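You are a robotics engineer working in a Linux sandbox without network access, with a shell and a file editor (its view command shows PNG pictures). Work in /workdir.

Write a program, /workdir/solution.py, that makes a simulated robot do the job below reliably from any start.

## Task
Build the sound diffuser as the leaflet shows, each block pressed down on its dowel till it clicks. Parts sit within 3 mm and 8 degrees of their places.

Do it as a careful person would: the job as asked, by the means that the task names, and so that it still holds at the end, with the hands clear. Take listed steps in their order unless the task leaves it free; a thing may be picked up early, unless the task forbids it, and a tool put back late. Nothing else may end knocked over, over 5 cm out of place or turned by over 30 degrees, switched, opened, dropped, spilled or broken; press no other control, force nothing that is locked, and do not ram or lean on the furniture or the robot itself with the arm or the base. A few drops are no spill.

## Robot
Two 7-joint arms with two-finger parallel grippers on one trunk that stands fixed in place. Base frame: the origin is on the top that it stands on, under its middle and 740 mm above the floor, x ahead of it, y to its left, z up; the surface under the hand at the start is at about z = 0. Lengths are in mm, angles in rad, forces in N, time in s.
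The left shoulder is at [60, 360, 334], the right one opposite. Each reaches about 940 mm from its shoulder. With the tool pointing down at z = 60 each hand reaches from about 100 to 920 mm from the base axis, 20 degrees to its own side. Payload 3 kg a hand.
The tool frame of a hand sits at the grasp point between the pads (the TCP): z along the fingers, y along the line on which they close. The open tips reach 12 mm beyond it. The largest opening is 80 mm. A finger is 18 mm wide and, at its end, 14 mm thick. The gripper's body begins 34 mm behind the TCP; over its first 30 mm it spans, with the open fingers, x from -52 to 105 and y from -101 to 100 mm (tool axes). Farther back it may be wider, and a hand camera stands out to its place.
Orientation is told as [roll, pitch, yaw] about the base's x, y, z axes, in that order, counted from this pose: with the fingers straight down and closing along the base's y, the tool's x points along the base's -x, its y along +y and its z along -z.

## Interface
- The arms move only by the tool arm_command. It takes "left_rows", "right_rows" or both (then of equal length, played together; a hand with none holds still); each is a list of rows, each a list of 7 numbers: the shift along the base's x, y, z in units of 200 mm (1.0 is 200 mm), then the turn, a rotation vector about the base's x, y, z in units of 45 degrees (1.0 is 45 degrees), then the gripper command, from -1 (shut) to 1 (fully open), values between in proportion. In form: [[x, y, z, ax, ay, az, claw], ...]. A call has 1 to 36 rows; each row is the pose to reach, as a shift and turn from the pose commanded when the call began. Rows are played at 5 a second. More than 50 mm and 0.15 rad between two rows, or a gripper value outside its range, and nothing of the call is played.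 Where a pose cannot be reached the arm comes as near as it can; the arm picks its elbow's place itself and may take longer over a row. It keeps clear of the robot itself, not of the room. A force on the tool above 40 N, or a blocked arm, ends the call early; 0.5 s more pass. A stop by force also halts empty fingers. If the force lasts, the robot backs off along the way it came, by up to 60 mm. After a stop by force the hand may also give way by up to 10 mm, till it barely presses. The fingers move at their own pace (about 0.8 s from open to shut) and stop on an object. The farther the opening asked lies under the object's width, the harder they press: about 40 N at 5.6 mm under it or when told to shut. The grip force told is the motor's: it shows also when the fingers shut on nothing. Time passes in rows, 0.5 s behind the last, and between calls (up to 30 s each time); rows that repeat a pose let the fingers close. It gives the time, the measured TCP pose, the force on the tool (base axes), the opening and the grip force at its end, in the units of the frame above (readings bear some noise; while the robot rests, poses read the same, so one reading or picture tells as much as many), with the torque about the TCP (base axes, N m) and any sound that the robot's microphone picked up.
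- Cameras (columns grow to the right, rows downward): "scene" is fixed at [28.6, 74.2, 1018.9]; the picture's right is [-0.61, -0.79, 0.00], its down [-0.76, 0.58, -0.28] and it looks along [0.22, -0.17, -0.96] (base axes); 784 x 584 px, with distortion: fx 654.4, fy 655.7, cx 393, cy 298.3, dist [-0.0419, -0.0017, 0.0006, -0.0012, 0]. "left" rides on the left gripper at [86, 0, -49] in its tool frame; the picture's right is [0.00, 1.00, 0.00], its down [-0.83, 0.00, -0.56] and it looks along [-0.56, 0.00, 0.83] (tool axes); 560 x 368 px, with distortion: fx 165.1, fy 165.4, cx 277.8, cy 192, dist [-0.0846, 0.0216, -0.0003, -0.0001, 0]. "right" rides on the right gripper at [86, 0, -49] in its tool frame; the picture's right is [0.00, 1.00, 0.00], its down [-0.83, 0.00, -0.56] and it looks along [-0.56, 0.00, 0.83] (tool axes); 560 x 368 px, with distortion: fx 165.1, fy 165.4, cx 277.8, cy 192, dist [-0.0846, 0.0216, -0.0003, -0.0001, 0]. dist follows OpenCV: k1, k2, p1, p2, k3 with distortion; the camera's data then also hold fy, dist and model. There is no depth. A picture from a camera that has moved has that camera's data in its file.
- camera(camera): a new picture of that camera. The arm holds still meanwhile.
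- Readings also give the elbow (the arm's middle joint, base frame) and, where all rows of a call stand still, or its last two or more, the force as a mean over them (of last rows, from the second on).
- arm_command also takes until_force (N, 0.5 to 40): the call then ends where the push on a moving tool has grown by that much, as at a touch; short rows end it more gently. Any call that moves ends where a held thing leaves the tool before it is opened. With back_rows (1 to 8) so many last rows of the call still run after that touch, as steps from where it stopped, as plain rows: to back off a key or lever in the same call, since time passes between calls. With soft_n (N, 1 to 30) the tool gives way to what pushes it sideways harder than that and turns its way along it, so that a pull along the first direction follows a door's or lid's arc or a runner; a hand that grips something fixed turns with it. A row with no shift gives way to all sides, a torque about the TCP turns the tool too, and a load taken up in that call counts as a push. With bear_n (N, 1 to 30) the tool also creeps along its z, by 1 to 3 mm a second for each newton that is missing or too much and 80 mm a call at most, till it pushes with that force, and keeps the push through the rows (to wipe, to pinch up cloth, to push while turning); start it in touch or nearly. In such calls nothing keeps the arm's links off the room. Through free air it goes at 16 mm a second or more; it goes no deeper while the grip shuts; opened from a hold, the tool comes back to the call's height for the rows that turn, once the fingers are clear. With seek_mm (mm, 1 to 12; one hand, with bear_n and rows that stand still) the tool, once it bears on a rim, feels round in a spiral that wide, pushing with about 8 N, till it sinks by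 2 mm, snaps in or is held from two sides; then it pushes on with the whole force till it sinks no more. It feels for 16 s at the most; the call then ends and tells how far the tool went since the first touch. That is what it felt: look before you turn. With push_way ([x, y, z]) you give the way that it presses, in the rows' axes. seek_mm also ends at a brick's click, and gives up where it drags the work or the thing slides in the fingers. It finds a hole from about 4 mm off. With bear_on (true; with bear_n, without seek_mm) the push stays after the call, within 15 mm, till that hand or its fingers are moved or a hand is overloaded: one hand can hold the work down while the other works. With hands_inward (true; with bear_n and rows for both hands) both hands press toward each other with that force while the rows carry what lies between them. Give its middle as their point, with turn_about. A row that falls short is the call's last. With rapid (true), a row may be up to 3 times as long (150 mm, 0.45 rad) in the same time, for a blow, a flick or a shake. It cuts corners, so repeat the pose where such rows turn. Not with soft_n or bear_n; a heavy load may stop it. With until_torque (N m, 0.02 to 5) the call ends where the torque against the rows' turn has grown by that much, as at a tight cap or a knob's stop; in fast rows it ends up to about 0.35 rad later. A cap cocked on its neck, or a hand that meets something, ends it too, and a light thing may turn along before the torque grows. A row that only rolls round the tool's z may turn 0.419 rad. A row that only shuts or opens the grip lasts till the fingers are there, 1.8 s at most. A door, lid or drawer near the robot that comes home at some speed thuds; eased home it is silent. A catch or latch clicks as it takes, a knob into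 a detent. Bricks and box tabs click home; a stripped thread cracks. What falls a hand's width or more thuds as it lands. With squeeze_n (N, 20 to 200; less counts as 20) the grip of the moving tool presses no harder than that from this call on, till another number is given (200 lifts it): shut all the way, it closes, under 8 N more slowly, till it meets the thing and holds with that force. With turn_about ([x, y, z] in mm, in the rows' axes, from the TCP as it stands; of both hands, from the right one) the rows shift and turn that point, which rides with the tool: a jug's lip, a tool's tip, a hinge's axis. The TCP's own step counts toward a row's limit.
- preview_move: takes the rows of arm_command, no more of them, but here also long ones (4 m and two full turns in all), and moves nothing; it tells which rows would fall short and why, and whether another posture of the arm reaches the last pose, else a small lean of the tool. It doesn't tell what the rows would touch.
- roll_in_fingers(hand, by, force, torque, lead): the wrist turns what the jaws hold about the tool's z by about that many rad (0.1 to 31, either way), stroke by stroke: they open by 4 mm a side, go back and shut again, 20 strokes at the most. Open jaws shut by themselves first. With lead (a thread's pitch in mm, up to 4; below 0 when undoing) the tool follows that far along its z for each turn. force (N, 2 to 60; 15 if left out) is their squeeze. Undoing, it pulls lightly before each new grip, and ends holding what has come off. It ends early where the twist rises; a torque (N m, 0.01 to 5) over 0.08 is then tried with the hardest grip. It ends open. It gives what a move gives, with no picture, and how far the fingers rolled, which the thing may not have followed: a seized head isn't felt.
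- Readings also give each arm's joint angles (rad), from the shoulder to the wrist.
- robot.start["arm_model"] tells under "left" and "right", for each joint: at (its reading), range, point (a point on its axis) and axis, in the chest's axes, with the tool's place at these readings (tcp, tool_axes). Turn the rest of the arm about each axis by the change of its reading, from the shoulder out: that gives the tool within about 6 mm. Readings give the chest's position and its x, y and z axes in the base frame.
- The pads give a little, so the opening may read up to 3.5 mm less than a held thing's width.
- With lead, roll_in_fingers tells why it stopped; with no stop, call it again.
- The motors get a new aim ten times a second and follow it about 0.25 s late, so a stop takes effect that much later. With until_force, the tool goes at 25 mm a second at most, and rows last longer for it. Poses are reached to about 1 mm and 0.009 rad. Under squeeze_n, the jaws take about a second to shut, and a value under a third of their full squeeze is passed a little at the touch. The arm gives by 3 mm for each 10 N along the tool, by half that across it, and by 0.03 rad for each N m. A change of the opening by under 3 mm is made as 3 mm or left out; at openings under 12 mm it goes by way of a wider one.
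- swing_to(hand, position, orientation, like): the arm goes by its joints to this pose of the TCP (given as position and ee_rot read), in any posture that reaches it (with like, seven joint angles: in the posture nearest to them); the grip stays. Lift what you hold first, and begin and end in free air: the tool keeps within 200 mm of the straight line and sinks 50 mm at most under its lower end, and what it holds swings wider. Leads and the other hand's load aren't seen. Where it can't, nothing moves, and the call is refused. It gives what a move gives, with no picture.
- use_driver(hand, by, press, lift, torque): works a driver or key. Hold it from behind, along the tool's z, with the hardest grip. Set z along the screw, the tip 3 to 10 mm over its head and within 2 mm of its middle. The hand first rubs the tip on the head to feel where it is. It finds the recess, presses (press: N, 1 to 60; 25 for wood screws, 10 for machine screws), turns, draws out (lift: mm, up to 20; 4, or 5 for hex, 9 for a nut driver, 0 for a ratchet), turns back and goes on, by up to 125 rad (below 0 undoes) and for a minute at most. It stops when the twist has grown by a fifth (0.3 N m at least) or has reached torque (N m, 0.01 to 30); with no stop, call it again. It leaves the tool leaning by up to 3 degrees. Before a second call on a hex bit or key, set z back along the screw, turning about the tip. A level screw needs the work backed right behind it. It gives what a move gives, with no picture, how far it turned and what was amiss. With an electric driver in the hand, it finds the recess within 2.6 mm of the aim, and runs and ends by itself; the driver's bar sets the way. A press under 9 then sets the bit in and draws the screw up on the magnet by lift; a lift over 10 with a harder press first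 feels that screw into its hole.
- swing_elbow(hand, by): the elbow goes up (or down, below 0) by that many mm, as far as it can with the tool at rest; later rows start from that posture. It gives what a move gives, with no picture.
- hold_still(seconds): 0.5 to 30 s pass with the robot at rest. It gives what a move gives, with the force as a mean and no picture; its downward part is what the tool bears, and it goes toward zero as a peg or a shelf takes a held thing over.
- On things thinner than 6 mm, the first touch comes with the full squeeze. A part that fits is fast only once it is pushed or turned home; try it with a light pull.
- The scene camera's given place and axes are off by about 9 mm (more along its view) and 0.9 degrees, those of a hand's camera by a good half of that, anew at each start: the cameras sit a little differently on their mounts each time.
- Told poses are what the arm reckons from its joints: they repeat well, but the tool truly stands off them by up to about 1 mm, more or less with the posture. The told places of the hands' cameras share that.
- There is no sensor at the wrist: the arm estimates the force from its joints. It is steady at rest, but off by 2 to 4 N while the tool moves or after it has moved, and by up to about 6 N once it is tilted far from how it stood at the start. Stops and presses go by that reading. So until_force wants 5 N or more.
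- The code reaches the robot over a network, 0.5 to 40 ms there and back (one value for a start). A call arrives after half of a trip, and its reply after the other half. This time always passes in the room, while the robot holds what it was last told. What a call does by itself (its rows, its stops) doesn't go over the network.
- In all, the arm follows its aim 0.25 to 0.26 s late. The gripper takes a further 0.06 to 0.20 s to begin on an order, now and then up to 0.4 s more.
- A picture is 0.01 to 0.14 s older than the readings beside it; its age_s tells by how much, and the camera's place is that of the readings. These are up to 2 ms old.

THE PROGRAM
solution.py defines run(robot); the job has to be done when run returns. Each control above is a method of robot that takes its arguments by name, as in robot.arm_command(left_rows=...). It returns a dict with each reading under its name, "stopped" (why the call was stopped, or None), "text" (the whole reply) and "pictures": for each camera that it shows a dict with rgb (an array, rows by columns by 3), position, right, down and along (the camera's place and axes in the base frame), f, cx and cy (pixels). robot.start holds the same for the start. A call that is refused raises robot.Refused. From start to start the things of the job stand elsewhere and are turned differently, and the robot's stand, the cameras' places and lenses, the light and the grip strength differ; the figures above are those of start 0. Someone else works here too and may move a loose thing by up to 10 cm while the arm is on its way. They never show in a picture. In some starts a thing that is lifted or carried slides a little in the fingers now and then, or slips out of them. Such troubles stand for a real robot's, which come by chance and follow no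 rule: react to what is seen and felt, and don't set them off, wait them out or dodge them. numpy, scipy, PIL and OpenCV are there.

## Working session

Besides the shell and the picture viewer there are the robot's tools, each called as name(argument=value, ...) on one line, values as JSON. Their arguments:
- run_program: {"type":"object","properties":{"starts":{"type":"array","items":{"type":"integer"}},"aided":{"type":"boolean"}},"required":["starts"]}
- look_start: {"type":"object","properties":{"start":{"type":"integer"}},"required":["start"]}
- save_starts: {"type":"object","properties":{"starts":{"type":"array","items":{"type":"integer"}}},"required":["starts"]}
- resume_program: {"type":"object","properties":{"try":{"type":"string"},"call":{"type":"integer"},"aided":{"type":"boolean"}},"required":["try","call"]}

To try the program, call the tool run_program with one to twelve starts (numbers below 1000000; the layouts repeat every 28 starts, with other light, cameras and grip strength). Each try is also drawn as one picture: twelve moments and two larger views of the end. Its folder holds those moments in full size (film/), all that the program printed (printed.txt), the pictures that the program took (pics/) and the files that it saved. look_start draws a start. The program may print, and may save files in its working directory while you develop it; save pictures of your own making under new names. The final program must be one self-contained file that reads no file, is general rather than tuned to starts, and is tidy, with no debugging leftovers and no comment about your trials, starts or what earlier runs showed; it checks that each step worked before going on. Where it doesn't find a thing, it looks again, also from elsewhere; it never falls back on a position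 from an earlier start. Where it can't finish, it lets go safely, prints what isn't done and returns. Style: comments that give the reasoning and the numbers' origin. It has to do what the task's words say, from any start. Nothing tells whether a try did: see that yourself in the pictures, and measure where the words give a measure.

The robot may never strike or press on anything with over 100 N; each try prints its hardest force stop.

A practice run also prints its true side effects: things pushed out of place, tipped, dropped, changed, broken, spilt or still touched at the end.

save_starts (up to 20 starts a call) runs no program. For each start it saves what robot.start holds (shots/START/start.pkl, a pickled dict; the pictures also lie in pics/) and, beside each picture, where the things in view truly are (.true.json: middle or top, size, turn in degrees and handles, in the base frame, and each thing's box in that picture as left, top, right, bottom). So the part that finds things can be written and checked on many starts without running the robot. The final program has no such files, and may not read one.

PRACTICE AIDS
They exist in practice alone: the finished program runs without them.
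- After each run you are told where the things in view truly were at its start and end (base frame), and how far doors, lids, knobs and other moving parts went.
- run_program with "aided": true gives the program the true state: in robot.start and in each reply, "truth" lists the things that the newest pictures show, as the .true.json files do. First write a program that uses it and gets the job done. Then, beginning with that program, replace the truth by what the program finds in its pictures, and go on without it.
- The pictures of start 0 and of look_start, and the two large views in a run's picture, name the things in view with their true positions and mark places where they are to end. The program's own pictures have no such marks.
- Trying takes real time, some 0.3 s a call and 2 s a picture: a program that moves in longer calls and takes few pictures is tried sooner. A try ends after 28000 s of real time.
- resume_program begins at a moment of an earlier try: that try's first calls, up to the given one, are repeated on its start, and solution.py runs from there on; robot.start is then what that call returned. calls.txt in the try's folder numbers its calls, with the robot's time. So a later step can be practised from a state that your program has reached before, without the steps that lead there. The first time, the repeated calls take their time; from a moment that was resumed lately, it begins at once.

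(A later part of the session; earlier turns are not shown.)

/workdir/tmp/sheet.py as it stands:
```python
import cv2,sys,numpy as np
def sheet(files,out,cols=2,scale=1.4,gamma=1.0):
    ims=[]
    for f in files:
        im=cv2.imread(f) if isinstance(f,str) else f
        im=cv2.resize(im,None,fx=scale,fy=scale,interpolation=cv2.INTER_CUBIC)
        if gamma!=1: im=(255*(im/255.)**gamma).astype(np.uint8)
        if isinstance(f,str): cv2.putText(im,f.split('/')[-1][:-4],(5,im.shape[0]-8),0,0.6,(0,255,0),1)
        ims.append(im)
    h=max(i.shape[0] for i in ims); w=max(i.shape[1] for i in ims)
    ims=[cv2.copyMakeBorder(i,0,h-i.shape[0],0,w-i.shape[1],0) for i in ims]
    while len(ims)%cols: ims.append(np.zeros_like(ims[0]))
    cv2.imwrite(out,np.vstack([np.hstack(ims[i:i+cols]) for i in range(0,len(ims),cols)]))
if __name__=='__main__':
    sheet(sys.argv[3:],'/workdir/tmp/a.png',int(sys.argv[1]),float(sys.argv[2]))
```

```bash
cd /workdir/src; cat b_vision.py
```

```text
# ---------------------------------------------------------------------------------------- pictures

def lookup(image, uv):
    """The image's values at any array of pixel places (OpenCV wants them in rows of limited length)."""
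    flat = uv.reshape(-1, 2).astype(np.float32)
    rows = np.resize(flat, (len(flat) // 512 + 1, 512, 2))
    values = cv2.remap(image, rows, None, cv2.INTER_LINEAR, borderMode=cv2.BORDER_REPLICATE)
    return values.reshape((-1,) + image.shape[2:])[:len(flat)].reshape(uv.shape[:-1] + image.shape[2:])


@dataclass
class Calibration:
    """What a hand camera learns from the backboard: how it sits on its mount, and its colour cast."""
    mount: np.ndarray = field(default_factory=lambda: np.zeros(6))
    board_colour: np.ndarray = None


class View:
    """One picture of a hand camera."""

    def __init__(self, picture, calibration, hand):
        self.rgb = cv2.GaussianBlur(picture['rgb'].astype(np.float32), (0, 0), 0.6)
        self.told_eye = np.array(picture['position'], float)
        self.told_axes = np.array([picture['right'], picture['down'], picture['along']], float).T
        self.focus = np.array([picture['f'], picture.get('fy', picture['f'])])
        self.middle = np.array([picture['cx'], picture['cy']])
        self.dist = np.array(picture.get('dist', [0] * 5), float)
        self.calibration, self.hand = calibration, hand
        # Edge strength with the edge's direction doubled, so that its sign doesn't matter. It counts
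        # relative to the brightness and levels off at 8 % a pixel: edges in shadow weigh as much.
        gx, gy = (cv2.Sobel(self.rgb, -1, *order, scale=1 / 8) / (self.rgb.mean(2, keepdims=True) + 25)
                  for order in ((1, 0), (0, 1)))
        xx, yy, xy = (gx * gx).sum(2), (gy * gy).sum(2), (gx * gy).sum(2)
        self.edge_map = cv2.GaussianBlur(np.dstack([xx - yy, 2 * xy]) / (xx + yy + 0.08 ** 2)[..., None], (0, 0), 1.0)

    @property
    def eye(self):
        return self.told_eye + self.told_axes @ self.calibration.mount[:3]

    @property
    def axes(self):
        return self.told_axes @ cv2.Rodrigues(self.calibration.mount[3:])[0]

    def project(self, points):
        local = (points - self.eye) @ self.axes
        x, y = (np.clip(local[..., k] / np.maximum(local[..., 2], 1e-3), -9, 9) for k in (0, 1))
        k1, k2, p1, p2, k3 = self.dist
        r2 = x * x + y * y
        gain = 1 + r2 * (k1 + r2 * (k2 + r2 * k3))
        bent = [x * gain + 2 * p1 * x * y + p2 * (r2 + 2 * x * x), y * gain + p1 * (r2 + 2 * y * y) + 2 * p2 * x * y]
        return np.stack(bent, -1) * self.focus + self.middle

    def rays(self, uv):
        xy = cv2.undistortPointsIter(((uv - self.middle) / self.focus)[:, None], np.eye(3), self.dist, None, None,
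                                     (cv2.TERM_CRITERIA_COUNT, 30, 0))[:, 0]
        return unit(np.c_[xy, np.ones(len(xy))] @ self.axes.T)

    def sees(self, points, boxes=(), grow=-0.3):
        uv = self.project(points)
        seen = np.asarray(((uv > 3) & (uv < np.array(self.rgb.shape[1::-1]) - 4)).all(-1))
        inside, eye = points[seen], self.eye
        hidden = [box.hides(eye, inside, 2.0) for box in self.hand] + [box.hides(eye, inside, grow) for box in boxes]
        seen[seen.copy()] = ~np.any(hidden, 0)
        return seen

    def colour(self, points):
        return lookup(self.rgb, self.project(points))

    def steepness(self, points):
        """A weight for what the view tells about level faces: high where it looks straight down on them."""
        return np.clip(unit(self.eye - points)[..., 2], 0, 1) ** 4

    def support(self, points, ways):
        """From -1 to 1: whether the picture has an edge at each point that runs the given way."""
        uv = self.project(points)
        u, v = np.moveaxis(unit(self.project(points + ways) - uv), -1, 0)
        edge = lookup(self.edge_map, uv)
        return edge[..., 0] * (v * v - u * u) - edge[..., 1] * 2 * u * v

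    def trace(self, points, ways, reach):
        """The nearest clear edge within reach (pixels) across each expected one: normal, place, strength."""
        uv = self.project(points)
        along = unit(self.project(points + ways) - uv)
        across = along[:, ::-1] * [1, -1]
        steps = np.arange(-reach - 1, reach + 1.01, 0.5)
        line = uv[:, None] + across[:, None] * steps[:, None]
        profile = sum(lookup(self.rgb, line + k * along[:, None]) for k in (-1, 0, 1)) / 3
        slope = np.linalg.norm(profile[:, 2:] - profile[:, :-2], axis=-1)
        before, here, after = slope[:, :-2], slope[:, 1:-1], slope[:, 2:]
        contrast = here / (profile[:, 2:-2].mean(-1) + 25)
        strength = contrast ** 2 / (contrast ** 2 + 0.08 ** 2) * ((here >= before) & (here > after))
        best = np.arange(len(uv)), (strength * np.exp(-(steps[2:-2] / reach) ** 2)).argmax(1)
        # A parabola through the three slopes gives the peak to a fraction of a pixel.
        peak = 0.5 * (after[best] - before[best]) / (2 * here[best] - before[best] - after[best] + 1e-6)
        return across, (uv * across).sum(1) + steps[2:-2][best[1]] + 0.5 * np.clip(peak, -0.5, 0.5), strength[best]


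def fit(views, model, start, spread, reaches=(3, 2, 1.5)):
    """Fit a model's edges to the pictures; model(numbers) gives points, directions and what may hide them.

    The numbers are held to their start within the spread, so one that the pictures don't show stays put.
    Returns the numbers and the share of the visible edges that the pictures bear out.
    """
    start, spread = np.array(start, float), np.array(spread, float)
    x = np.zeros(len(start))
    for reach in reaches:
        points, ways, boxes = model(start + x * spread)
        shown = [view.sees(points, boxes) for view in views]
        traces = [view.trace(points[k], ways[k], reach) for view, k in zip(views, shown)]
        strength = np.concatenate([t[2] for t in traces])

        def misses(at):
            moved = model(start + at * spread)[0]
            return np.concatenate([(v.project(moved[k]) * t[0]).sum(1) - t[1] for v, k, t in zip(views, shown, traces)])

        miss = misses(x)
        slopes = np.stack([(misses(x + nudge) - miss) / 1e-3 for nudge in 1e-3 * np.eye(len(x))], 1)
        step = np.zeros(len(x))
        for scale in reach * np.array([0.8, 0.5, 0.35, 0.25, 0.25]):    # stray edges count less and less
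            weighted = slopes.T * strength / (1 + ((miss + slopes @ step) / scale) ** 2) ** 2
            step = np.linalg.solve(weighted @ slopes + np.eye(len(x)), -weighted @ miss - x)
        x += step
    agreement = strength * np.exp(-0.5 * (misses(x) / 0.6) ** 2)
    return start + x * spread, agreement.sum() / max(len(agreement), 20)


# ---------------------------------------------------------------------------------------- blocks

def likeness(view, points, kind):
    """From 0 to 1: whether the view shows that kind of wood at the points.

    Ratios between the channels, taken relative to the grey backboard, hardly change with light or shade.
    """
    tone = (view.colour(points) + 3) / view.calibration.board_colour
    red, yellow = np.log(tone[..., 0] / tone[..., 1]), np.log(tone[..., 1] / tone[..., 2])
    if kind == 'pale':
        return ramp(red, 0.12, 0.18) * ramp(red, 0.44, 0.36) * ramp(yellow, 0.19, 0.26)
    if kind == 'honey':
        return ramp(red, 0.32, 0.4) * ramp(red, 0.9, 0.75) * ramp(yellow, 0.24, 0.34)
    if kind == 'red':
        return ramp(red, 0.32, 0.45) * ramp(yellow - 0.15 * red, 0.22, 0.12)
    light = tone[..., 1] - 0.25 * view.steepness(points)    # seen from straight above, the varnish mirrors the lamps
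    return ramp(red, -0.05, 0.08) * ramp(red, 0.55, 0.35) * ramp(yellow, 0.4, 0.2) * ramp(light, 0.8, 0.6)


def wood(block, views, others):
    """The share of the block's uppermost face that shows its kind of wood."""
    lid = block.lid()
    skin = np.array(list(itertools.product(*[np.linspace(4 - h, h - 4, 5) if h else [0] for h in lid.half])))
    skin = lid.centre + skin @ lid.axes.T
    shades = np.concatenate([likeness(view, skin[view.sees(skin, others)], block.kind) for view in views])
    return shades.sum() / max(len(shades), 1)


def refine(block, views, others, spread, frame=np.eye(3), reaches=(3, 2, 1.5)):
    """The block fitted to the pictures; spread is how far it may shift along and turn about the frame's axes."""
    points, ways = Box([0, 0, 0], 2 * block.half, block.axes).edges()

    def moved(numbers):
        return block.centre + frame @ numbers[:3], cv2.Rodrigues(frame @ numbers[3:])[0]

    def model(numbers):
        centre, spin = moved(numbers)
        return centre + points @ spin.T, ways @ spin.T, [Box(centre, 2 * block.half, spin @ block.axes), *others]

    numbers, agreement = fit(views, model, np.zeros(6), spread, reaches)
    centre, spin = moved(numbers)
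    return Block(block.kind, centre, spin @ block.axes, agreement, block.sure)


def scan(block, views, others, shifts, spins):
    """The block moved by that one of the shifts and spins (rotation vectors) that suits the pictures best."""
    points, ways = block.edges(7)
    spins = Rotation.from_rotvec(spins).as_matrix()
    turned = spins.transpose(0, 2, 1)[:, None]
    total = np.zeros((len(spins), len(shifts)))
    for view in views:
        shown = view.sees(points, [block, *others])
        moved = block.centre + shifts[:, None] + (points[shown] - block.centre) @ turned
        total += view.support(moved, ways[shown] @ turned).sum(-1)
    spin, shift = np.unravel_index(total.argmax(), total.shape)
    return Block(block.kind, block.centre + shifts[shift], spins[spin] @ block.axes, sure=block.sure)


def confirmed(block, views, others, lean=1e-3):
    """A resting block, fitted and scored by both its edges and its colour."""
    block = refine(block, views, others, (5, 5, 2, lean, lean, 0.15))
    block.score *= wood(block, views, others)
    return block


def showing(block, views, others):
    """Up to four views that show enough of the block's uppermost face, those from straight above first."""
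    outline = block.lid().edges()[0]
    views = [view for view in views if view.sees(outline, others).mean() > 0.35]
    return sorted(views, key=lambda view: -view.steepness(block.centre))[:4]


def follow(block, views, others):
    """A resting block in new pictures: where it was, unless it fits clearly better nearby; None if it is gone."""
    views = showing(block, views, others)
    if not views:
        return block
    shifts, spins = grid(-14, 15, -14, 15, 0, 2.0).reshape(-1, 3), np.outer(np.arange(-4, 5) * 0.08, [0, 0, 1])
    spread = (3, 3, 1.5, 1e-3, 1e-3, 0.1)
    stayed, moved = (refine(b, views, others, spread) for b in (block, scan(block, views, others, shifts, spins)))
    found = moved if moved.score > max(stayed.score + 0.1, 0.45) else stayed
    # In the hand's shadow the edges may be faint; then the colour has to tell.
    return found if found.score > 0.35 or found.score > 0.2 and wood(found, views, others) > 0.5 else None


def follow_held(block, view, pose):
    """A held block in a new picture: as it was, unless it fits clearly better slid down or swivelled on the pads."""
    axes = tool_axes(pose)
    closing, pads = axes[:, 1], pose[:3] + PADS * axes[:, 2]
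    shifts = grid(-4.5, 5, -15, 5, 0, 1.5).reshape(-1, 3) @ [np.cross(closing, UP[:3]), UP[:3], closing]
    slides = []
    for spin in Rotation.from_rotvec(np.outer(np.arange(-3, 4) * 0.1, closing)).as_matrix():
        swivelled = block.carried(pads - spin @ pads, spin)
        guess = scan(swivelled, [view], [], shifts, np.outer([-0.033, 0, 0.033], closing))
        slides.append(refine(guess, [view], [], (2, 0.7, 2, 0.003, 0.04, 0.003), axes))
    stayed = refine(block, [view], [], (1.5, 0.7, 1.5, 0.003, 0.015, 0.003), axes)
    slid = max(slides, key=lambda slide: slide.score)
    return slid if slid.score > stayed.score + 0.08 else stayed


def candidates(views, kind, known):
    """Blocks of one kind, upright or lying, best first: patches of its colour at the height of its top."""
    found = []
    for tilt, tall in ((0, HEIGHT[kind]), (np.pi / 2, SIDE)):
        plane = grid(*BENCH, tall + 2, 4.0)     # trays are 4 mm thick, so halfway between tray and bench
        weights = np.array([view.sees(plane) * view.steepness(plane) for view in views])
        votes = np.array([likeness(view, plane, kind) for view in views])
        # Only where the colour shows at all is it worth asking what the known blocks hide.
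        likely = cv2.dilate(np.uint8((weights * votes).sum(0) > 0.2 * weights.sum(0) + 0.01), np.ones((7, 7))) > 0
        for view, weight in zip(views, weights):
            weight[likely] *= view.sees(plane[likely], known)
        vote = cv2.GaussianBlur(np.float32((weights * votes).sum(0) / (weights.sum(0) + 0.05)), (0, 0), 2.0)
        peaks = np.argwhere((vote == cv2.dilate(vote, np.ones((7, 7)))) & (vote > 0.4))
        shifts, yaws = grid(-12, 13, -12, 13, 0, 3.0).reshape(-1, 1, 3), np.arange(0, np.pi / 2 + tilt, 0.13)
        points, ways = Block(kind, [0, 0, -tall / 2], turn(0, 0, tilt)).lid().edges(7)
        turned = turn(yaws).transpose(0, 2, 1)[:, None]
        for i, j in sorted(peaks, key=lambda peak: -vote[tuple(peak)])[:30]:
            best = [views[k] for k in np.argsort(-weights[:, i, j])[:4] if weights[k, i, j] > 0.05]
            if not best or any(box.distance(plane[i, j] - [0, 0, 10]) == 0 for box in known):
                continue
            support = sum(view.support(plane[i, j] + shifts + points @ turned, ways @ turned) for view in best).mean(-1)
            yaw, shift = np.unravel_index(support.argmax(), support.shape)
            if support.max() > 0.12 * len(best):
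                centre = plane[i, j] + shifts[shift, 0] - [0, 0, tall / 2]
                found.append(confirmed(Block(kind, centre, turn(yaws[yaw], 0, tilt)), best, known))
    return sorted(found, key=lambda block: -block.score)


def closest(views, place, count):
    return sorted(views, key=lambda view: np.linalg.norm(view.eye - [*place[:2], 0]))[:count]


def tumbled(views, kind, known, near, reach):
    """The block that suits the pictures best within reach of a place, however it lies or leans.

    Thousands of guesses are rated by the colour that the views agree on inside them and by their edges. The
    better ones breed guesses nearby, round by round, and the last dozen are fitted.
    """
    step, count, rng = 5.0, 6000, np.random.default_rng(0)
    corner = near * [1, 1, 0] - [reach + 60, reach + 60, 10]
    space = corner + step * np.moveaxis(np.indices([int(2 * (reach + 60) / step)] * 2 + [48]), 0, -1)
    views, known = closest(views, near, 6), [box for box in known if box.distance(near) < reach + 150]
    seen = np.array([view.sees(space, known) for view in views])
    vote = sum(shown * likeness(view, space, kind) for view, shown in zip(views, seen)) / (seen.sum(0) + 0.3)
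    vote[np.any([space[..., 2] < 0] + [box.distance(space) == 0 for box in known], 0)] = -1
< truncated lines 272-323 >
...points, others).all():
            light = view.colour(points).sum(1) + 15
            contrast = 1 - light[:8].mean() / np.median(light[8:])
            pixels = facing * (view.focus[0] * 4 / distance) ** 2
            block.sure -= end * min(1, pixels / 5) * np.clip((contrast - 0.1) / 0.06, -1, 2)
    if block.sure < 0:
        block.axes, block.sure = block.axes * [1, -1, -1], -block.sure


def flat_spots(views, blocks, solids, corners):
    """Places to put a block down: no edge shows around them, and they lie amid things that stand on the bench."""
    plane = grid(*BENCH, 2, 4.0)
    weights = [view.sees(plane, solids, 4.0) * view.steepness(plane) for view in views]
    edges = sum(weight * np.linalg.norm(lookup(view.edge_map, view.project(plane)), axis=-1)
                for view, weight in zip(views, weights))
    # Under a block it is flat, as the block stands there; and the edge of its shadow doesn't count.
    under = np.any([np.zeros(edges.shape)] + [block.distance(plane) < 13 for block in blocks if block.bottom < 7], 0)
    flat = under | (sum(weights) > 0.1) & (edges < 0.18 * sum(weights))
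    flat &= ((plane[..., :2] > corners.min(0) - 35) & (plane[..., :2] < corners.max(0) + 35)).all(-1)
    room = 4 * cv2.distanceTransform(np.uint8(flat), cv2.DIST_L2, 5)
    return plane[::3, ::3][room[::3, ::3] > 31]     # half a block's diagonal is 27 mm


# ---------------------------------------------------------------------------------------- backboard

class Board:
    def __init__(self, place):
        self.place = np.array(place, float)     # x, y, yaw
        self.design = []                        # the kind of block for each cell, None where it stays empty
        self.seated = set()

    def carried(self, box, place=None):
        x, y, yaw = self.place if place is None else place
        return box.carried([x, y, 0], turn(yaw))

    def block(self, cell, place=None):
        kind = self.design[cell]
        return self.carried(Block(kind, CELLS[cell] + [0, 0, BOARD_TOP + HEIGHT[kind] / 2], np.eye(3)), place)

    def blocks(self, place=None):
        return [self.block(cell, place) for cell in self.seated]

    def slab(self, top=BOARD_TOP):
        return self.carried(Box([0, 0, top / 2], [*BOARD_SIZE, top]))

    def dowels(self):
        """The bare dowels, as boxes so slim that a hand which keeps its margin from them just passes the real ones."""
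        return [self.carried(Box(CELLS[cell] + [0, 0, 14], [4, 4, 28])) for kind in HEIGHT for cell in self.open_cells(kind)]

    def threaded(self, block):
        """The open cell on whose dowel the block sits, if there is one."""
        return next((cell for cell in self.open_cells(block.kind)
                     if block.axes[2, 2] > 0.99 and np.linalg.norm(block.centre - self.block(cell).centre) < 7), None)

    def open_cells(self, kind):
        return [cell for cell, wanted in enumerate(self.design) if wanted == kind and cell not in self.seated]

    def rims(self, cell):
        """For each height of the blocks beside the cell, tallest first: that height and the way away from them."""
        ways = {}
        for other in self.seated:
            away = turn(self.place[2]) @ (CELLS[cell] - CELLS[other]) / PITCH
            if np.linalg.norm(away) < 1.5:
                height = HEIGHT[self.design[other]]
                ways[height] = ways.get(height, 0) + away[:2] * (np.linalg.norm(away) < 1.1)    # corners don't count
        return sorted(ways.items(), reverse=True)

    def model(self, others):
        """The board's edges for fit: its outline, the label, the dowels' tops and the seated blocks."""
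        dowels = CELLS[[cell for cell in range(len(CELLS)) if not self.design or self.design[cell]]]
        edges = [Box([0, 0, BOARD_TOP], [*BOARD_SIZE, 0]).edges(7),
                 Box([-85.5, 0, BOARD_TOP + 0.3], [15.5, 102, 0]).edges(5),
                 *[(dowel + [0, 0, z] + radius * RING, np.roll(RING, -2, 0))
                   for dowel in dowels for radius, z in DOWEL_RIMS],
                 *[block.lid().edges(6) for block in self.blocks([0, 0, 0])]]
        points, ways = (np.vstack(part) for part in zip(*edges))

        def at(numbers):
            x, y, yaw, lift, roll, tilt = np.r_[numbers, 0, 0, 0][:6]
            axes = turn(yaw, roll, tilt)
            moved = (points - [0, 0, DOWEL_TOP]) @ axes.T + [x, y, DOWEL_TOP + lift]
            return moved, ways @ axes.T, [block.carried([0, 0, lift], np.eye(3)) for block in self.blocks(numbers[:3])] + others
        return at

    def search(self, views, model, reach, count):
        """The board's place and its agreement, fitted from the best few guesses within reach of the last place."""
        points, ways, boxes = model(self.place)
        middle, shown = np.array([*self.place[:2], 0]), [np.flatnonzero(view.sees(points, boxes)) for view in views]
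        shown = [k[::1 + len(k) * len(views) // 150] for k in shown]
        shifts = grid(-reach, reach + 1, -reach, reach + 1, 0, 2.5).reshape(-1, 3)
        spins = np.arange(-(reach // 5), reach // 5 + 1) * 0.025
        support = np.array([sum(view.support(middle + shifts[:, None] + (points[k] - middle) @ axes.T,
                                             ways[k] @ axes.T).sum(-1) for view, k in zip(views, shown))
                            for axes in turn(spins)])
        guesses, left = [self.place], support.max(0)
        for _ in range(count):
            best = left.argmax()
            guesses.append(self.place + [*shifts[best, :2], spins[support[:, best].argmax()]])
            left[np.linalg.norm(shifts - shifts[best], axis=1) < 6] = -np.inf
        # The board lies flat, but the arm's own errors make it seem to stand a little higher or to lean.
        fits = [fit(views, model, [*guess, 0, 0, 0], (2, 2, 0.02, 0.7, 0.003, 0.003)) for guess in guesses]
        numbers, agreement = max(fits, key=lambda fitted: fitted[1])
        return numbers[:3], agreement

    def follow(self, views, others):
        """Measure the board's place anew: it is loose and slides when pushed. Returns whether it was seen."""
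        model = self.model(others)
        place, agreement = self.search(views, model, 15, 2)
        if agreement < 0.5:     # a grid that is off by whole cells agrees nearly so well; it may have been moved
            far, far_agreement = self.search(views, model, 105, 12)
            if far_agreement > max(agreement + 0.08, 0.42):
                place, agreement = far, far_agreement
        if agreement > 0.3:
            self.place = place
        return agreement > 0.3


def find_dowels(view):
    """The board's place from one view, by the grid of warm dots on its grey face; also how many dots agree."""
    step, rim = 2.0, 52
    plane = grid(*BENCH, DOWEL_TOP - 2, step)
    colour = view.colour(plane) + 8
    warm = cv2.GaussianBlur(np.log(colour[..., 0] / colour[..., 2]), (0, 0), 1.0)
    around = cv2.dilate(warm, cv2.circle(np.zeros((15, 15), np.uint8), (7, 7), 7, 1))
    dots = np.float32(ramp(warm - around, 0, 0.12) * view.sees(plane))
    dots = np.pad(cv2.GaussianBlur(cv2.dilate(dots, np.ones((3, 3))), (0, 0), 1.0), rim)
    best = (0, None)
    for yaw in np.radians(np.arange(-90, 90, 2)):
        offsets = np.round((CELLS @ turn(yaw).T)[:, :2] / step).astype(int) + rim
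        count = sum(dots[i:i + plane.shape[0], j:j + plane.shape[1]] for i, j in offsets)
        if count.max() > best[0]:
            best = count.max(), np.r_[plane[np.unravel_index(count.argmax(), count.shape)][:2], yaw]
    return best


def calibrate(views, place):
    """Fit the camera's mount and the board's place together, from views that see the board from all sides."""
    calibration = views[0].calibration
    calibration.mount = np.zeros(6)
    # First guess: a camera that sits off its told place sees the board off by as much, whichever way it faces.
    grids = [find_dowels(view) for view in views]
    enough = max(10, 0.85 * max(count for count, _ in grids))   # a part of the grid fits at several places
    sightings = [(view, found) for view, (count, found) in zip(views, grids)
                 if count > enough and np.linalg.norm(found[:2] - place[:2]) < 30]
    if len(sightings) < 3:
        return None
    slopes = np.vstack([np.c_[np.eye(2), -view.told_axes[:2]] for view, _ in sightings])
    seen = np.concatenate([found[:2] for _, found in sightings])
    x, y, *shift = np.linalg.solve(slopes.T @ slopes + np.diag([0, 0, 0.02, 0.02, 0.02]), slopes.T @ seen)
    outline = Board(place).model([])

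    def model(numbers):
        calibration.mount = numbers[3:]
        return outline(numbers[:3])

    def best(guesses, reaches):
        spread = [5, 5, 0.03, 7, 7, 7, 0.01, 0.01, 0.01]
        return max((fit(views, model, guess, spread, reaches) for guess in guesses), key=lambda fitted: fitted[1])

    numbers = np.r_[x, y, place[2], shift, 0, 0, 0]
    for _ in range(3):
        # The dowels look the same from both ends; the label and the rim beside it tell the ends apart.
        other_end = numbers + np.r_[2 * CELLS.mean(0)[0] * turn(numbers[2])[:2, 0], np.pi, np.zeros(6)]
        numbers, _ = best([numbers, other_end], (4, 3, 2, 1.5))
        # A camera that is turned looks much like one that is shifted, and a fit can stick between the two. So it
        # starts again from several turns, each with the shift that makes up for it at a distance of 270 mm.
        turns = grid(-0.01, 0.011, -0.01, 0.011, 0, 0.01).reshape(-1, 3) - numbers[6:]
        numbers, agreement = best([numbers + np.r_[0, 0, 0, np.cross([0, 0, 270], by), by]
                                   for by in [np.zeros(3), *turns]], (2, 2, 1.5, 1.5))
    numbers[2] = wrap(numbers[2])
    calibration.mount = numbers[3:]
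    bare = (CELLS[[0, 1, 2, 3, 5, 6, 7, 8, 10, 11, 12, 13]] + [-PITCH / 2, -PITCH / 2, BOARD_TOP]) @ turn(numbers[2]).T
    calibration.board_colour = np.median(views[0].colour(bare + [*numbers[:2], 0]), 0)
    return numbers[:3] if agreement > 0.33 else None


# ---------------------------------------------------------------------------------------- leaflet

# The printed plan's colours relative to the paper: log(red / green), log(green / blue), log(green).
INKS = {'pale': (0.14, 0.33, -0.5), 'honey': (0.48, 0.61, -0.9), 'red': (0.75, 0.01, -1.5),
        'dark': (0.06, 0.01, -1.5), None: (-0.1, -0.04, -0.9)}


def triangulate(views):
    """Points in space from the features that two views share; most of them are the leaflet's print."""
    sift, marks, points = cv2.SIFT_create(contrastThreshold=0.02), [], [np.zeros((0, 3))]
    for view in views:
        keys, looks = sift.detectAndCompute(np.uint8(255 * np.sqrt(view.rgb.mean(2) / 255)), None)
        if len(keys) > 1:
            marks.append((view.eye, view.rays(np.array([key.pt for key in keys])), looks))
    for (eye, rays, looks), (eye2, rays2, looks2) in itertools.combinations(marks, 2):
        matches = [a for a, b in cv2.BFMatcher().knnMatch(looks, looks2, k=2) if a.distance < 0.8 * b.distance]
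        a, b = rays[[m.queryIdx for m in matches]], rays2[[m.trainIdx for m in matches]]
        normal = np.cross(a, b)
        size = np.linalg.norm(normal, axis=1) + 1e-9
        length = (np.cross(eye2 - eye, b) * normal).sum(1) / size ** 2
        meet = (np.abs(normal @ (eye2 - eye)) / size < 2) & (size > 0.15) & (length > 0)
        points.append(eye + a[meet] * length[meet, None])
    return np.vstack(points)


def find_sheet(views):
    """The steep plane with the most features on it: a point at its foot, and its axes (right, up, front)."""
    points = triangulate(views)
    points = points[(points[:, 2] > 20) & (points[:, 2] < 400) & (points[:, 0] > 200) & (points[:, 0] < 900)]
    if len(points) < 30:
        return None
    trios = points[np.random.default_rng(0).integers(len(points), size=(800, 3))]
    normals = unit(np.cross(trios[:, 1] - trios[:, 0], trios[:, 2] - trios[:, 0]))
    near = (np.abs(((points - trios[:, :1]) * normals[:, None]).sum(-1)) < 3) & (np.abs(normals[:, :1]) > 0.5)
    on = points[near[near.sum(1).argmax()]]
    if len(on) < 25:
        return None
    front = np.linalg.svd(on - on.mean(0), full_matrices=False)[2][2]
    front *= -np.sign(front[0])
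    right = unit(np.cross([0, 0, 1], front))
    up = np.cross(front, right)
    return on.mean(0) - up * on.mean(0)[2] / up[2], np.array([right, up, front]).T


def read_leaflet(views):
    """The plan in the leaflet's panel "from above" as a list of kinds, and the sheet as a box; or None."""
    sheet = find_sheet(views)
    if sheet is None:
        return None
    foot, axes = sheet
    flat = grid(-300, 0, -420, 420, 0, 1.0)     # an A3 sheet, wherever on it the features were
    points = foot + flat[..., 1:2] * axes[:, 0] - flat[..., :1] * axes[:, 1]
    # Each view counts by the square of the pixels that it has for a square millimetre of the sheet.
    weights = [view.sees(points) * ((view.eye - foot) @ axes[:, 2] / np.linalg.norm(points - view.eye, axis=-1) ** 3) ** 2
               for view in views]
    image = sum(w[..., None] * view.colour(points) for view, w in zip(views, weights)) / (sum(weights)[..., None] + 1e-20)
    image = np.float32(np.log(image + 3))
    mean = cv2.blur(image, (13, 13))
    rough = np.sqrt(np.maximum(cv2.blur(image * image, (13, 13)) - mean * mean, 0).sum(2))
    neighbours = [(a, b) for a, b in itertools.combinations(range(len(CELLS)), 2)
                  if np.linalg.norm(CELLS[a] - CELLS[b]) < PITCH + 1]
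    best = (0,)
    for pitch in np.arange(18, 24, 0.5):    # the panel is where even squares differ from their neighbours
        height, width = image.shape[0] - int(3 * pitch) - 1, image.shape[1] - int(4 * pitch) - 1
        cuts = [np.s_[round(row * pitch):, round(column * pitch):] for row in range(4) for column in range(5)]
        inks, roughs = ([layer[cut][:height:2, :width:2] for cut in cuts] for layer in (mean, rough))
        score = np.mean([np.minimum(np.linalg.norm(inks[a] - inks[b], axis=2), 0.5) / (roughs[a] + roughs[b] + 0.1)
                         for a, b in neighbours], 0)
        i, j = np.unravel_index(score.argmax(), score.shape)
        if score[i, j] > best[0]:
            best = score[i, j], 2 * i, 2 * j, pitch, np.array([ink[i, j] for ink in inks])
    _, i, j, pitch, colours = best
    colours -= np.percentile(mean[max(i - 40, 0):i + 100, max(j - 40, 0):j + 120], 90, axis=(0, 1))
    tones = np.c_[colours[:, 0] - colours[:, 1], colours[:, 1] - colours[:, 2], colours[:, 1]]
    misses = np.linalg.norm((tones[:, None] - np.array(list(INKS.values()))) * [1, 1, 0.15], axis=-1)
    if misses.min(1).max() > 0.2:
        return None
    # The panel's middle is printed 125 mm right of the sheet's middle.
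    centre = foot + (j + 2 * pitch - 420 - 125) * axes[:, 0] + 150 * axes[:, 1] - 10 * axes[:, 2]
    return [list(INKS)[k] for k in misses.argmin(1)], Box(centre, [440, 310, 30], axes)
```

```bash
cd /workdir; grep -n -E "^(MOVE|TROUBLE|STOCK|  tumbled|  lost|EXC)" runs/026_start33/trace.txt | cut -c1-260 | head -n 42; cat dev/lp.py
```

```text
35:STOCK [0, 0, 0, 0] 14 2s d(360,-325,52)0.72/2.8 d(366,269,53)0.60/2.8 d(360,-400,51)0.59/1.7 d(365,194,54)0.57/3.8 d(365,120,54)0.56/5.5 r(285,-325,40)0.78/3.6 r(359,-249,41)0.74/4.8 r(290,120,40)0.70/8.1 r(284,-400,40)0.62/1.3 h(291,194,29)0.77/4.8 h(285,-
37:MOVE left pale [ 209.91 -250.04   15.87] [ 209.91 -250.04   28.27   -3.08    0.      0.  ] 54.0 -> 9 [ 288.75 -139.72   44.9    -3.14    0.     -0.  ] cost 4.2 cpu 49
79:MOVE right pale [117.11 189.67  13.96] [117.11 189.67  26.36   2.05  -0.    -0.  ] 54.0 -> 10 [249.13  15.49  44.9    1.57   0.     0.  ] cost 4.3 cpu 71
121:MOVE right pale [214.85 194.26  16.84] [214.85 194.26  29.24   2.88  -0.     0.  ] 54.0 -> 17 [210.45 -63.34  44.9    3.14   0.    -0.  ] cost 4.9 cpu 107
163:MOVE left red [ 285.16 -325.31   40.75] [ 285.16 -325.31   78.15   -3.08    0.     -0.  ] 54.0 -> None [464.   148.    74.9   -0.52   0.     0.  ] cost 4.4 cpu 148
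187:MOVE left pale [ 210.02 -325.15   16.  ] [ 210.77 -325.12   28.3    -3.1     0.     -0.26] 46.0 -> None [128.   111.25  24.8   -4.71   0.    -0.26] cost 11.1 cpu 151
215:MOVE right pale [127.99 111.27  12.47] [127.99 111.27  24.87   1.57   0.    -0.  ] 54.0 -> 2 [327.26 -63.54  44.9    1.58   0.    -0.  ] cost 5.0 cpu 153
260:MOVE right honey [234.45 104.32  22.55] [233.7  104.37  35.35   3.07  -0.     0.26] 54.0 -> None [127.35 148.38  31.8    2.62   0.     0.26] cost 3.2 cpu 206
284:MOVE right honey [128.95 147.97  18.27] [143.14 139.65  30.78   2.61   0.    -0.52] 54.0 -> None [102.84 118.26  41.45   0.52   0.     1.05] cost 6.6 cpu 212
308:MOVE right honey [ 92.27 112.8   23.71] [ 92.27 112.8   42.61   3.66   0.    -0.  ] 54.0 -> 16 [208.15 -24.83  63.9    3.15   0.    -0.  ] cost 2.3 cpu 216
350:MOVE left honey [ 285.17 -249.85   28.75] [ 285.17 -249.85   47.65   -3.08    0.      0.  ] 54.0 -> 4 [ 325.96 -141.44   63.9    -3.13    0.      0.  ] cost 2.7 cpu 221
392:MOVE right honey [291.19 270.22  29.17] [282.19 270.42  54.07  -0.02   0.    -0.  ] 54.0 -> 0 [315.    15.77  69.9    0.01   0.     0.  ] cost 6.9 cpu 242
430:MOVE right honey [291.1  194.92  29.08] [282.11 195.29  47.98  -0.04  -0.    -0.  ] 46.0 -> 7 [277.69 -63.33  63.9    0.01   0.    -0.  ] cost 9.9 cpu 245
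472:MOVE left red [ 284.63 -400.42   40.13] [ 284.63 -400.42   71.53   -3.17    0.     -0.  ] 54.0 -> None [464.   256.    68.9   -3.14   0.    -0.  ] cost 3.2 cpu 249
501:MOVE right honey [ 209.78 -400.4    27.58] [ 202.83 -400.44   51.63    0.01   -0.      0.79] 54.0 -> None [121.98 144.53  49.05   0.52   0.     0.79] cost 7.2 cpu 255
525:MOVE right honey [127.31 147.89  23.37] [127.69 147.24  42.17   2.09   0.    -0.26] 54.0 -> 18 [ 207.76 -102.29   63.8     4.72    0.     -0.26] cost 2.8 cpu 257
563:MOVE right red [ 359.75 -249.68   41.59] [ 359.75 -249.68   72.99    1.64   -0.      0.  ] 54.0 -> 3 [ 324.15 -102.39   88.9     1.58    0.      0.  ] cost 1.3 cpu 262
600:MOVE right red [290.93 120.28  40.72] [290.93 120.28  72.12   3.08  -0.     0.  ] 54.0 -> 5 [284.93  13.73  88.9    3.14   0.    -0.  ] cost 2.4 cpu 266
638:MOVE right red [463.96 147.84  36.87] [463.96 147.83  68.27   2.62  -0.    -0.  ] 54.0 -> 11 [246.14 -25.86  88.9    1.57   0.    -0.  ] cost 2.6 cpu 270
680:MOVE left red [464.19 255.68  37.67] [464.19 255.68  69.07   0.01   0.     0.  ] 54.0 -> 14 [ 246.68 -142.2    88.9     0.      0.      0.  ] cost 1.9 cpu 273
693:TROUBLE a block slipped out of the fingers
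710:  lost [('red', array([464., 255., 143.]))]
711:  tumbled red pics 136 n 4 [464.35 255.06 143.47] 130 -> [421.46 261.04  28.69] tilt 75 lean 15 score 0.82 7s TRUE d [ 0.54 -1.04 -0.69] tilt 75
720:  tumbled red pics 140 n 8 [423.27 260.12  22.16] 45 -> [421.93 260.95  28.47] tilt 75 lean 15 score 0.79 8s TRUE d [ 0.07 -0.95 -0.47] tilt 75
725:  tumbled red pics 142 n 10 [464.35 255.06 143.47] 130 -> [421.93 260.96  28.4 ] tilt 75 lean 15 score 0.77 12s TRUE d [ 0.07 -0.96 -0.4 ] tilt 75
734:  tumbled red pics 146 n 14 [  2.99 598.49  20.58] 45 -> [ 48.19 575.66 215.43] tilt 0 lean 0 score 0.16 7s TRUE d [ 373.81 -315.66 -187.43] tilt 75
750:  tumbled red pics 152 n 20 [464.35 255.06 143.47] 130 -> [421.93 260.96  28.4 ] tilt 75 lean 15 score 0.77 12s TRUE d [ 0.07 -0.96 -0.4 ] tilt 75
757:  tumbled red pics 155 n 23 [ -41.88 -515.35   39.34] 45 -> [-107.19 -527.4    33.94] tilt 9 lean 9 score 0.25 8s TRUE d [432.19 424.4   23.56] tilt 0
758:  tumbled red pics 155 n 23 [464.35 255.06 143.47] 130 -> [421.93 260.96  28.4 ] tilt 75 lean 15 score 0.77 12s TRUE d [ 0.07 -0.96 -0.4 ] tilt 75
769:  tumbled red pics 156 n 24 [-50.32 172.53  39.68] 45 -> [-78.5  187.53 106.81] tilt 90 lean 0 score 0.41 8s TRUE d [ 324.5  -212.53  -49.31] tilt 0
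770:STOCK [0, 0, 1, 0] 24 104s d(360,-325,52)0.72/2.8 d(366,269,53)0.60/2.8 d(360,-400,51)0.59/1.7 d(365,194,54)0.57/3.8 d(365,120,54)0.56/5.5
771:TROUBLE no red block can be taken
787:  lost [('red', array([464., 255., 143.]))]
788:  tumbled red pics 160 n 4 [464.35 255.06 143.47] 130 -> [421.05 260.36  29.72] tilt 75 lean 15 score 0.81 7s TRUE d [ 0.95 -0.36 -1.72] tilt 75
797:  tumbled red pics 164 n 8 [424.76 265.76  22.03] 45 -> [422.02 260.72  28.81] tilt 75 lean 15 score 0.78 7s TRUE d [-0.02 -0.72 -0.81] tilt 75
802:  tumbled red pics 166 n 10 [464.35 255.06 143.47] 130 -> [422.05 260.84  28.76] tilt 75 lean 15 score 0.77 11s TRUE d [-0.05 -0.84 -0.76] tilt 75
811:  tumbled red pics 170 n 14 [ -4.9  599.43  20.59] 45 -> [-55.02 621.    34.82] tilt 90 lean 0 score 0.17 8s TRUE d [ 477.02 -361.     -6.82] tilt 75
829:  tumbled red pics 176 n 20 [464.35 255.06 143.47] 130 -> [422.05 260.84  28.76] tilt 75 lean 15 score 0.77 12s TRUE d [-0.05 -0.84 -0.76] tilt 75
836:  tumbled red pics 179 n 23 [ -41.55 -530.65   39.76] 45 -> [ -94.93 -530.19   99.68] tilt 10 lean 10 score 0.21 8s TRUE d [419.93 427.19 -42.18] tilt 0
837:  tumbled red pics 179 n 23 [464.35 255.06 143.47] 130 -> [422.05 260.84  28.76] tilt 75 lean 15 score 0.77 11s TRUE d [-0.05 -0.84 -0.76] tilt 75
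848:  tumbled red pics 180 n 24 [-49.74 172.54  40.01] 45 -> [-77.94 187.59 106.97] tilt 90 lean 0 score 0.41 8s TRUE d [ 323.94 -212.59  -49.47] tilt 0
849:STOCK [0, 0, 1, 0] 24 105s d(360,-325,52)0.72/2.8 d(366,269,53)0.60/2.8 d(360,-400,51)0.59/1.7 d(365,194,54)0.57/3.8 d(365,120,54)0.56/5.5
import pickle,sys,numpy as np,cv2
sys.path.insert(0,'/workdir/tmp')
from main import *
from sheet import sheet
np.set_printoptions(precision=2,suppress=True,linewidth=200)
def un(o):
    if isinstance(o,dict) and '__' in o:
        x=object.__new__(globals()[o['__']]); x.__dict__.update({k:un(v) for k,v in o.items() if k!='__'}); return x
    if isinstance(o,dict): return {k:un(v) for k,v in o.items()}
    if isinstance(o,list): return [un(v) for v in o]
    return o
def load(run): return un(pickle.load(open(f'/workdir/runs/{run}/pics.pkl','rb')))
def view(p): return View(p['pic'],p['cal'],[part.carried(p['pose'][:3],tool_axes(p['pose'])) for part in gripper(p['width'])])
def draw(p,boxes=(),scale=2,gamma=.6,board=False,crop=None):
    v=view(p); im=cv2.resize(p['pic']['rgb'][...,::-1],None,fx=scale,fy=scale,interpolation=cv2.INTER_CUBIC); im=np.ascontiguousarray((255*(im/255.)**gamma).astype(np.uint8))
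    def dots(P,c):
        for u,w in (v.project(P)+.5)*scale-.5: cv2.circle(im,(int(round(u)),int(round(w))),0,c,1)
    for b in boxes:
        P,W=b.edges(2); dots(P[v.sees(P,[b])],(0,255,0))
    if board:
        P,W,bx=p['board'].model([])(p['board'].place); dots(P[v.sees(P,bx+list(boxes))],(255,0,255))
    if crop: im=im[crop[1]*scale:crop[3]*scale,crop[0]*scale:crop[2]*scale].copy()
    return im
def held(p): return p['hold'].carried(p['pose'][:3],tool_axes(p['pose']))
_un=un
def un(o):
    x=_un(o)
    if isinstance(x,Block): x.half=np.array([SIDE,SIDE,HEIGHT[x.kind]])/2
    return x
```

```bash
cd /workdir/src; sed -n 268,326p b_vision.py; cat a_geometry.py
```

```text
    views, known = closest(views, near, 6), [box for box in known if box.distance(near) < reach + 150]
    seen = np.array([view.sees(space, known) for view in views])
    vote = sum(shown * likeness(view, space, kind) for view, shown in zip(views, seen)) / (seen.sum(0) + 0.3)
    vote[np.any([space[..., 2] < 0] + [box.distance(space) == 0 for box in known], 0)] = -1
    shape = Block(kind, [0, 0, 0], np.eye(3))
    skin = Box([0, 0, 0], 2 * shape.half - 7).edges(14)[0]
    rim, ways = shape.edges(11)
    outward = np.sign(rim) * (np.abs(rim) > shape.half - 0.1)   # the normals of the two faces at each edge

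    def cells(points):
        return tuple(np.moveaxis(np.clip(np.rint((points - corner) / step), 0, np.array(vote.shape) - 1).astype(int), -1, 0))

    def rate(centres, spins):
        turned = spins.as_matrix().transpose(0, 2, 1)
        points, along = centres[:, None] + rim @ turned, ways @ turned
        support, total, at = 0, 30, cells(points)
        for view, unhidden in zip(views, seen):
            eye = spins.apply(view.eye - centres, inverse=True)
            shown = (((eye[:, None] - rim) * outward).max(-1) > 0) & unhidden[at]
            support, total = support + (view.support(points, along) * shown).sum(1), total + shown.sum(1)
        return vote[cells(centres[:, None] + skin @ turned)].mean(1) + 1.5 * support / total

    odds = np.maximum(ndimage.gaussian_filter(np.maximum(vote, 0), 1.5), 0.01) ** 6
    odds *= (vote >= 0) & (np.linalg.norm((space - near)[..., :2], axis=-1) < reach)
    centres = rng.choice(space.reshape(-1, 3), count, p=odds.ravel() / odds.sum())
    # Most blocks come to rest on a face or an edge, and on the bench; so most first guesses do, too.
    yaws, rolls, tilts = rng.uniform(0, 2 * np.pi, (3, count))
    sort = rng.integers(5, size=count)
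    axes = turn(yaws, rolls * (sort > 2), np.choose(sort, [0, np.pi / 2, tilts, np.pi / 2, tilts]))
    centres[::2, 2] = 2 + np.abs(axes[::2, 2]) @ shape.half
    spins = Rotation.from_matrix(axes)
    best = np.argsort(-rate(centres, spins))
    for keep, spread in zip(np.geomspace(count / 6, 12, 14).astype(int), np.geomspace(5, 1, 14)):
        brood = count // keep // 2
        parents = np.repeat(best[:keep], brood)
        size = spread * rng.uniform(0.3, 1.3, (len(parents), 1))
        size[::brood] = 0
        centres = centres[parents] + size * rng.normal(size=(len(parents), 3))
        spins = Rotation.from_rotvec(size / shape.half.max() * rng.normal(size=(len(parents), 3))) * spins[parents]
        ratings = rate(centres, spins).reshape(keep, brood)
        best = (ratings.argmax(1) + brood * np.arange(keep))[np.argsort(-ratings.max(1))]
    found = []
    for centre, axes in zip(centres[best], spins[best].as_matrix()):
        found.append(confirmed(Block(kind, centre, axes), views, known, lean=0.1))
        found.append(confirmed(found[-1].levelled(), views, known))
    return max(found, key=lambda block: block.score + 0.04 * block.level)


def find_hole(block, views, others):
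    """Weigh the block's two ends, a dark middle against a plain face, and turn its axes to suit."""
    for view, end in itertools.product(views, (1, -1)):
        middle = block.centre + end * block.half[2] * block.axes[:, 2]
        points = middle + np.vstack([1.5 * RING, 10 * RING]) @ block.axes.T    # within and around the 8 mm hole
        facing, distance = end * block.axes[:, 2] @ unit(view.eye - middle), np.linalg.norm(view.eye - middle)
        shaded = end * block.axes[2, 2] > 0.5 and distance < 230    # so near, the camera's shadow looks like a hole
        if facing > 0.25 and not shaded and view.sees(points, others).all():
            light = view.colour(points).sum(1) + 15
            contrast = 1 - light[:8].mean() / np.median(light[8:])
            pixels = facing * (view.focus[0] * 4 / distance) ** 2
"""Build the sound diffuser: press every block down on its dowel, as the leaflet shows.

The hand cameras survey the bench, calibrate themselves on the backboard, read the leaflet's plan and
list the blocks. Then the blocks go on in the leaflet's steps, one move at a time. Each move is planned
anew from the list: straight onto a dowel where a hand can do that, otherwise to a free spot first (to
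stand a block up, to take it better, or to get it out of the way). Whatever doesn't go as planned ends
in a new survey and a new plan.

Lengths are in mm and angles in rad, in the base frame. A pose is [x, y, z, yaw, roll, tilt].
"""
import itertools
from dataclasses import dataclass, field

import cv2
import numpy as np
from scipy import ndimage
from scipy.spatial.transform import Rotation

# The kit's dimensions. The leaflet's steps go from the lowest kind of block to the tallest, which is
# also the only order that leaves room for the fingers: the blocks stand just 1 mm apart.
HEIGHT = {'pale': 25.0, 'honey': 50.0, 'red': 75.0, 'dark': 100.0}
SIDE = 38.0
PITCH = 39.0
BOARD_SIZE = (195.0, 220.0)
BOARD_TOP = 20.0
DOWEL_TOP = 34.0
DOWEL_RIMS = ((4.0, DOWEL_TOP - 1.2), (2.8, DOWEL_TOP))    # radius and height of the chamfer's two edges
# The board's frame has its origin in the middle and x pointing away from the label, which pushes the
# grid 7 mm off centre. Cells are counted as the leaflet draws them: row by row, from the far left.
CELLS = np.array([[7 + (1.5 - row) * PITCH, (2 - column) * PITCH, 0] for row in range(4) for column in range(5)])

DOWN = np.diag([-1.0, 1.0, -1.0])       # the tool's axes when all its angles are zero
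UP = np.array([0, 0, 1.0, 0, 0, 0])     # one millimetre upward, as a change of pose
RING = np.array([[np.cos(angle), np.sin(angle), 0] for angle in np.arange(8) * np.pi / 4])
PADS = 2.9                              # the pads' middle lies this far beyond the TCP
CAMERA = np.array([86.0, 0, -49.0])     # the hand camera's place in the tool frame
CAMERA_AXIS = np.array([-0.56, 0, 0.83])    # and the way that it looks
CEILING = BOARD_TOP + HEIGHT['dark'] + 15   # hand and load travel above the tallest block on the board
BENCH = (-40, 560, -560, 590)           # x and y range that is searched: all that the arms can work on


class Trouble(Exception):
    """A step didn't work; the program lets go safely, looks again and plans anew."""


# ---------------------------------------------------------------------------------------- geometry

def wrap(angle, period=2 * np.pi):
    return (angle + period / 2) % period - period / 2


def unit(vector):
    return vector / (np.linalg.norm(vector, axis=-1, keepdims=True) + 1e-12)


def ramp(value, none, full):
    return np.clip((value - none) / (full - none), 0, 1)


def turn(yaw, roll=0.0, tilt=0.0):
    """In this order the tilt is about the line on which the fingers close, and leaves that line alone."""
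    return Rotation.from_euler('ZXY', np.stack(np.broadcast_arrays(yaw, roll, tilt), -1)).as_matrix()


def tool_axes(pose):
    return turn(*pose[..., 3:].T) @ DOWN


def grid(x0, x1, y0, y1, z, step):
    x, y = np.meshgrid(np.arange(x0, x1, step), np.arange(y0, y1, step), indexing='ij')
    return np.stack([x, y, np.full(x.shape, z)], -1).astype(float)


def spaced(waypoints, step, angle):
    """The poses along straight legs through the waypoints, without the first one."""
    poses = []
    for a, b in zip(waypoints, waypoints[1:]):
        skew = 1 + max(abs(a[4]), abs(b[4])) / 2    # with roll, the turns by yaw and by tilt partly add up
        count = max(1, np.linalg.norm(b[:3] - a[:3]) / step, skew * np.linalg.norm(b[3:] - a[3:]) / angle)
        poses.extend(np.linspace(a, b, int(np.ceil(count)) + 1)[1:])
    return np.array(poses)


def nearest(poses, pose):
    """Which of the poses is nearest to the given one; a radian counts as 100 mm."""
    return np.linalg.norm((poses - pose) * [1, 1, 1, 100, 100, 100], axis=1).argmin()


class Box:
    """A cuboid, or a whole array of them; the columns of axes are its directions."""

    def __init__(self, centre, size, axes=np.eye(3)):
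        self.centre, self.half, self.axes = np.array(centre, float), np.array(size, float) / 2, np.array(axes, float)

    def carried(self, origin, axes):
        """This box, given in a frame that has that origin and those axes."""
        return Box(origin + axes @ self.centre, 2 * self.half, axes @ self.axes)

    @property
    def bottom(self):
        return self.centre[..., 2] - (np.abs(self.axes[..., 2, :]) * self.half).sum(-1)

    @property
    def top(self):
        return 2 * self.centre[..., 2] - self.bottom

    def distance(self, points):
        local = ((points - self.centre)[..., None, :] @ self.axes)[..., 0, :]
        return np.linalg.norm(np.maximum(np.abs(local) - self.half, 0), axis=-1)

    def gaps(self, boxes):
        """How far each of an array of boxes is from this one, by the separating axis test."""
        offset, axes = (boxes.centre - self.centre) @ self.axes, self.axes.T @ boxes.axes
        half = np.broadcast_to(boxes.half, offset.shape)
        gap = (np.abs(offset) - self.half - (np.abs(axes) * half[..., None, :]).sum(-1)).max(-1)
        close = gap < 20    # beyond that the box's own three axes tell enough
        own = axes[close].transpose(0, 2, 1)
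        ways = unit(np.concatenate([own, np.cross(np.eye(3)[:, None], own[:, None]).reshape(-1, 9, 3)], 1))
        apart = np.abs(ways @ offset[close][..., None]) - np.abs(ways @ axes[close]) @ half[close][..., None]
        apart = np.where(np.abs(ways).max(-1) > 0.5, apart[..., 0] - np.abs(ways) @ self.half, -np.inf)
        gap[close] = np.maximum(gap[close], apart.max(-1))
        return gap

    def gap(self, box):
        return self.gaps(Box([box.centre], 2 * box.half, [box.axes]))[0]

    def hides(self, eye, points, grow=-0.3):
        """Which points lie behind the box; it is shrunk a little so that its own near edges show."""
        start, ray = (eye - self.centre) @ self.axes, (points - eye) @ self.axes + 1e-9
        a, b = (-self.half - grow - start) / ray, (self.half + grow - start) / ray
        enter, leave = np.minimum(a, b).max(-1), np.maximum(a, b).min(-1)
        return (enter < leave) & (enter < 1) & (leave > 0)

    def edges(self, step=4.0):
        """Points along the edges, and the edges' directions there."""
        points, ways = [], []
        for k in np.flatnonzero(self.half):
            along = np.linspace(-1, 1, max(2, int(2 * self.half[k] / step)) + 2)[1:-1]
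            for a, b in itertools.product(*[(1, -1) if self.half[(k + n) % 3] else (0,) for n in (1, 2)]):
                local = np.roll(np.stack(np.broadcast_arrays(along, a, b), 1), k, 1)
                points.append(self.centre + (local * self.half) @ self.axes.T)
                ways.append(np.tile(self.axes[:, k], (len(along), 1)))
        return np.vstack(points), np.vstack(ways)


class Block(Box):
    """Its z axis runs from the end with the hole to the top."""

    def __init__(self, kind, centre, axes, score=0.0, sure=0.0):
        super().__init__(centre, [SIDE, SIDE, HEIGHT[kind]], axes)
        self.kind = kind
        self.score = score  # how well the pictures bear it out, 0 to 1
        self.sure = sure    # the evidence that the hole is at the end where the axes put it; 1 is one clear look

    def carried(self, origin, axes):
        return Block(self.kind, origin + axes @ self.centre, axes @ self.axes, self.score, self.sure)

    def held_at(self, pose):
        """The block in the frame of a tool at that pose."""
        axes = tool_axes(pose).T
        return self.carried(-axes @ pose[:3], axes)

    def lid(self):
        """The face that is uppermost."""
        k = np.abs(self.axes[2]).argmax()
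        centre = self.centre + self.axes[:, k] * np.sign(self.axes[2, k]) * self.half[k]
        return Box(centre, 2 * self.half * (np.arange(3) != k), self.axes)

    @property
    def level(self):
        return np.abs(self.axes[2]).max() > np.cos(0.02)

    def levelled(self):
        """The block turned by the least angle that makes its uppermost face level."""
        k = np.abs(self.axes[2]).argmax()
        spin = Rotation.align_vectors([UP[:3]], [self.axes[:, k] * np.sign(self.axes[2, k])])[0]
        return Block(self.kind, self.centre, spin.as_matrix() @ self.axes)


def gripper(opening):
    """The fingers' tips and roots, and the gripper's body, in the tool frame (the hand's outline)."""
    fingers = [box for side in (1, -1) for box in (Box([0, side * (opening / 2 + 7), 0], [18, 14, 24]),
                                                   Box([0, side * (opening / 2 + 15), -23], [22, 26, 22]))]
    return fingers + [Box([0, 0, -69], [45, 200, 69])]


# What else rides on the tool: the wide back of the body, the camera's bracket, stick and housing, the wrist.
FITTINGS = [Box([0, 0, -90], [64, 190, 24]), Box([-26, 0, -60], [54, 36, 30]), Box([50, 0, -75], [50, 30, 28]),
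            Box([88, 0, -66], [36, 34, 34]), Box([0, 0, -180], [100, 100, 160])]
OPEN_HAND = gripper(80) + FITTINGS


def placed(parts, poses):
    """The parts of a hand at each of the poses, as one array of boxes (poses by parts)."""
    axes = tool_axes(poses)
    centres = poses[:, None, :3] + np.array([p.centre for p in parts]) @ axes.transpose(0, 2, 1)
    return Box(centres, [2 * p.half for p in parts], axes[:, None] @ np.array([p.axes for p in parts]))
```

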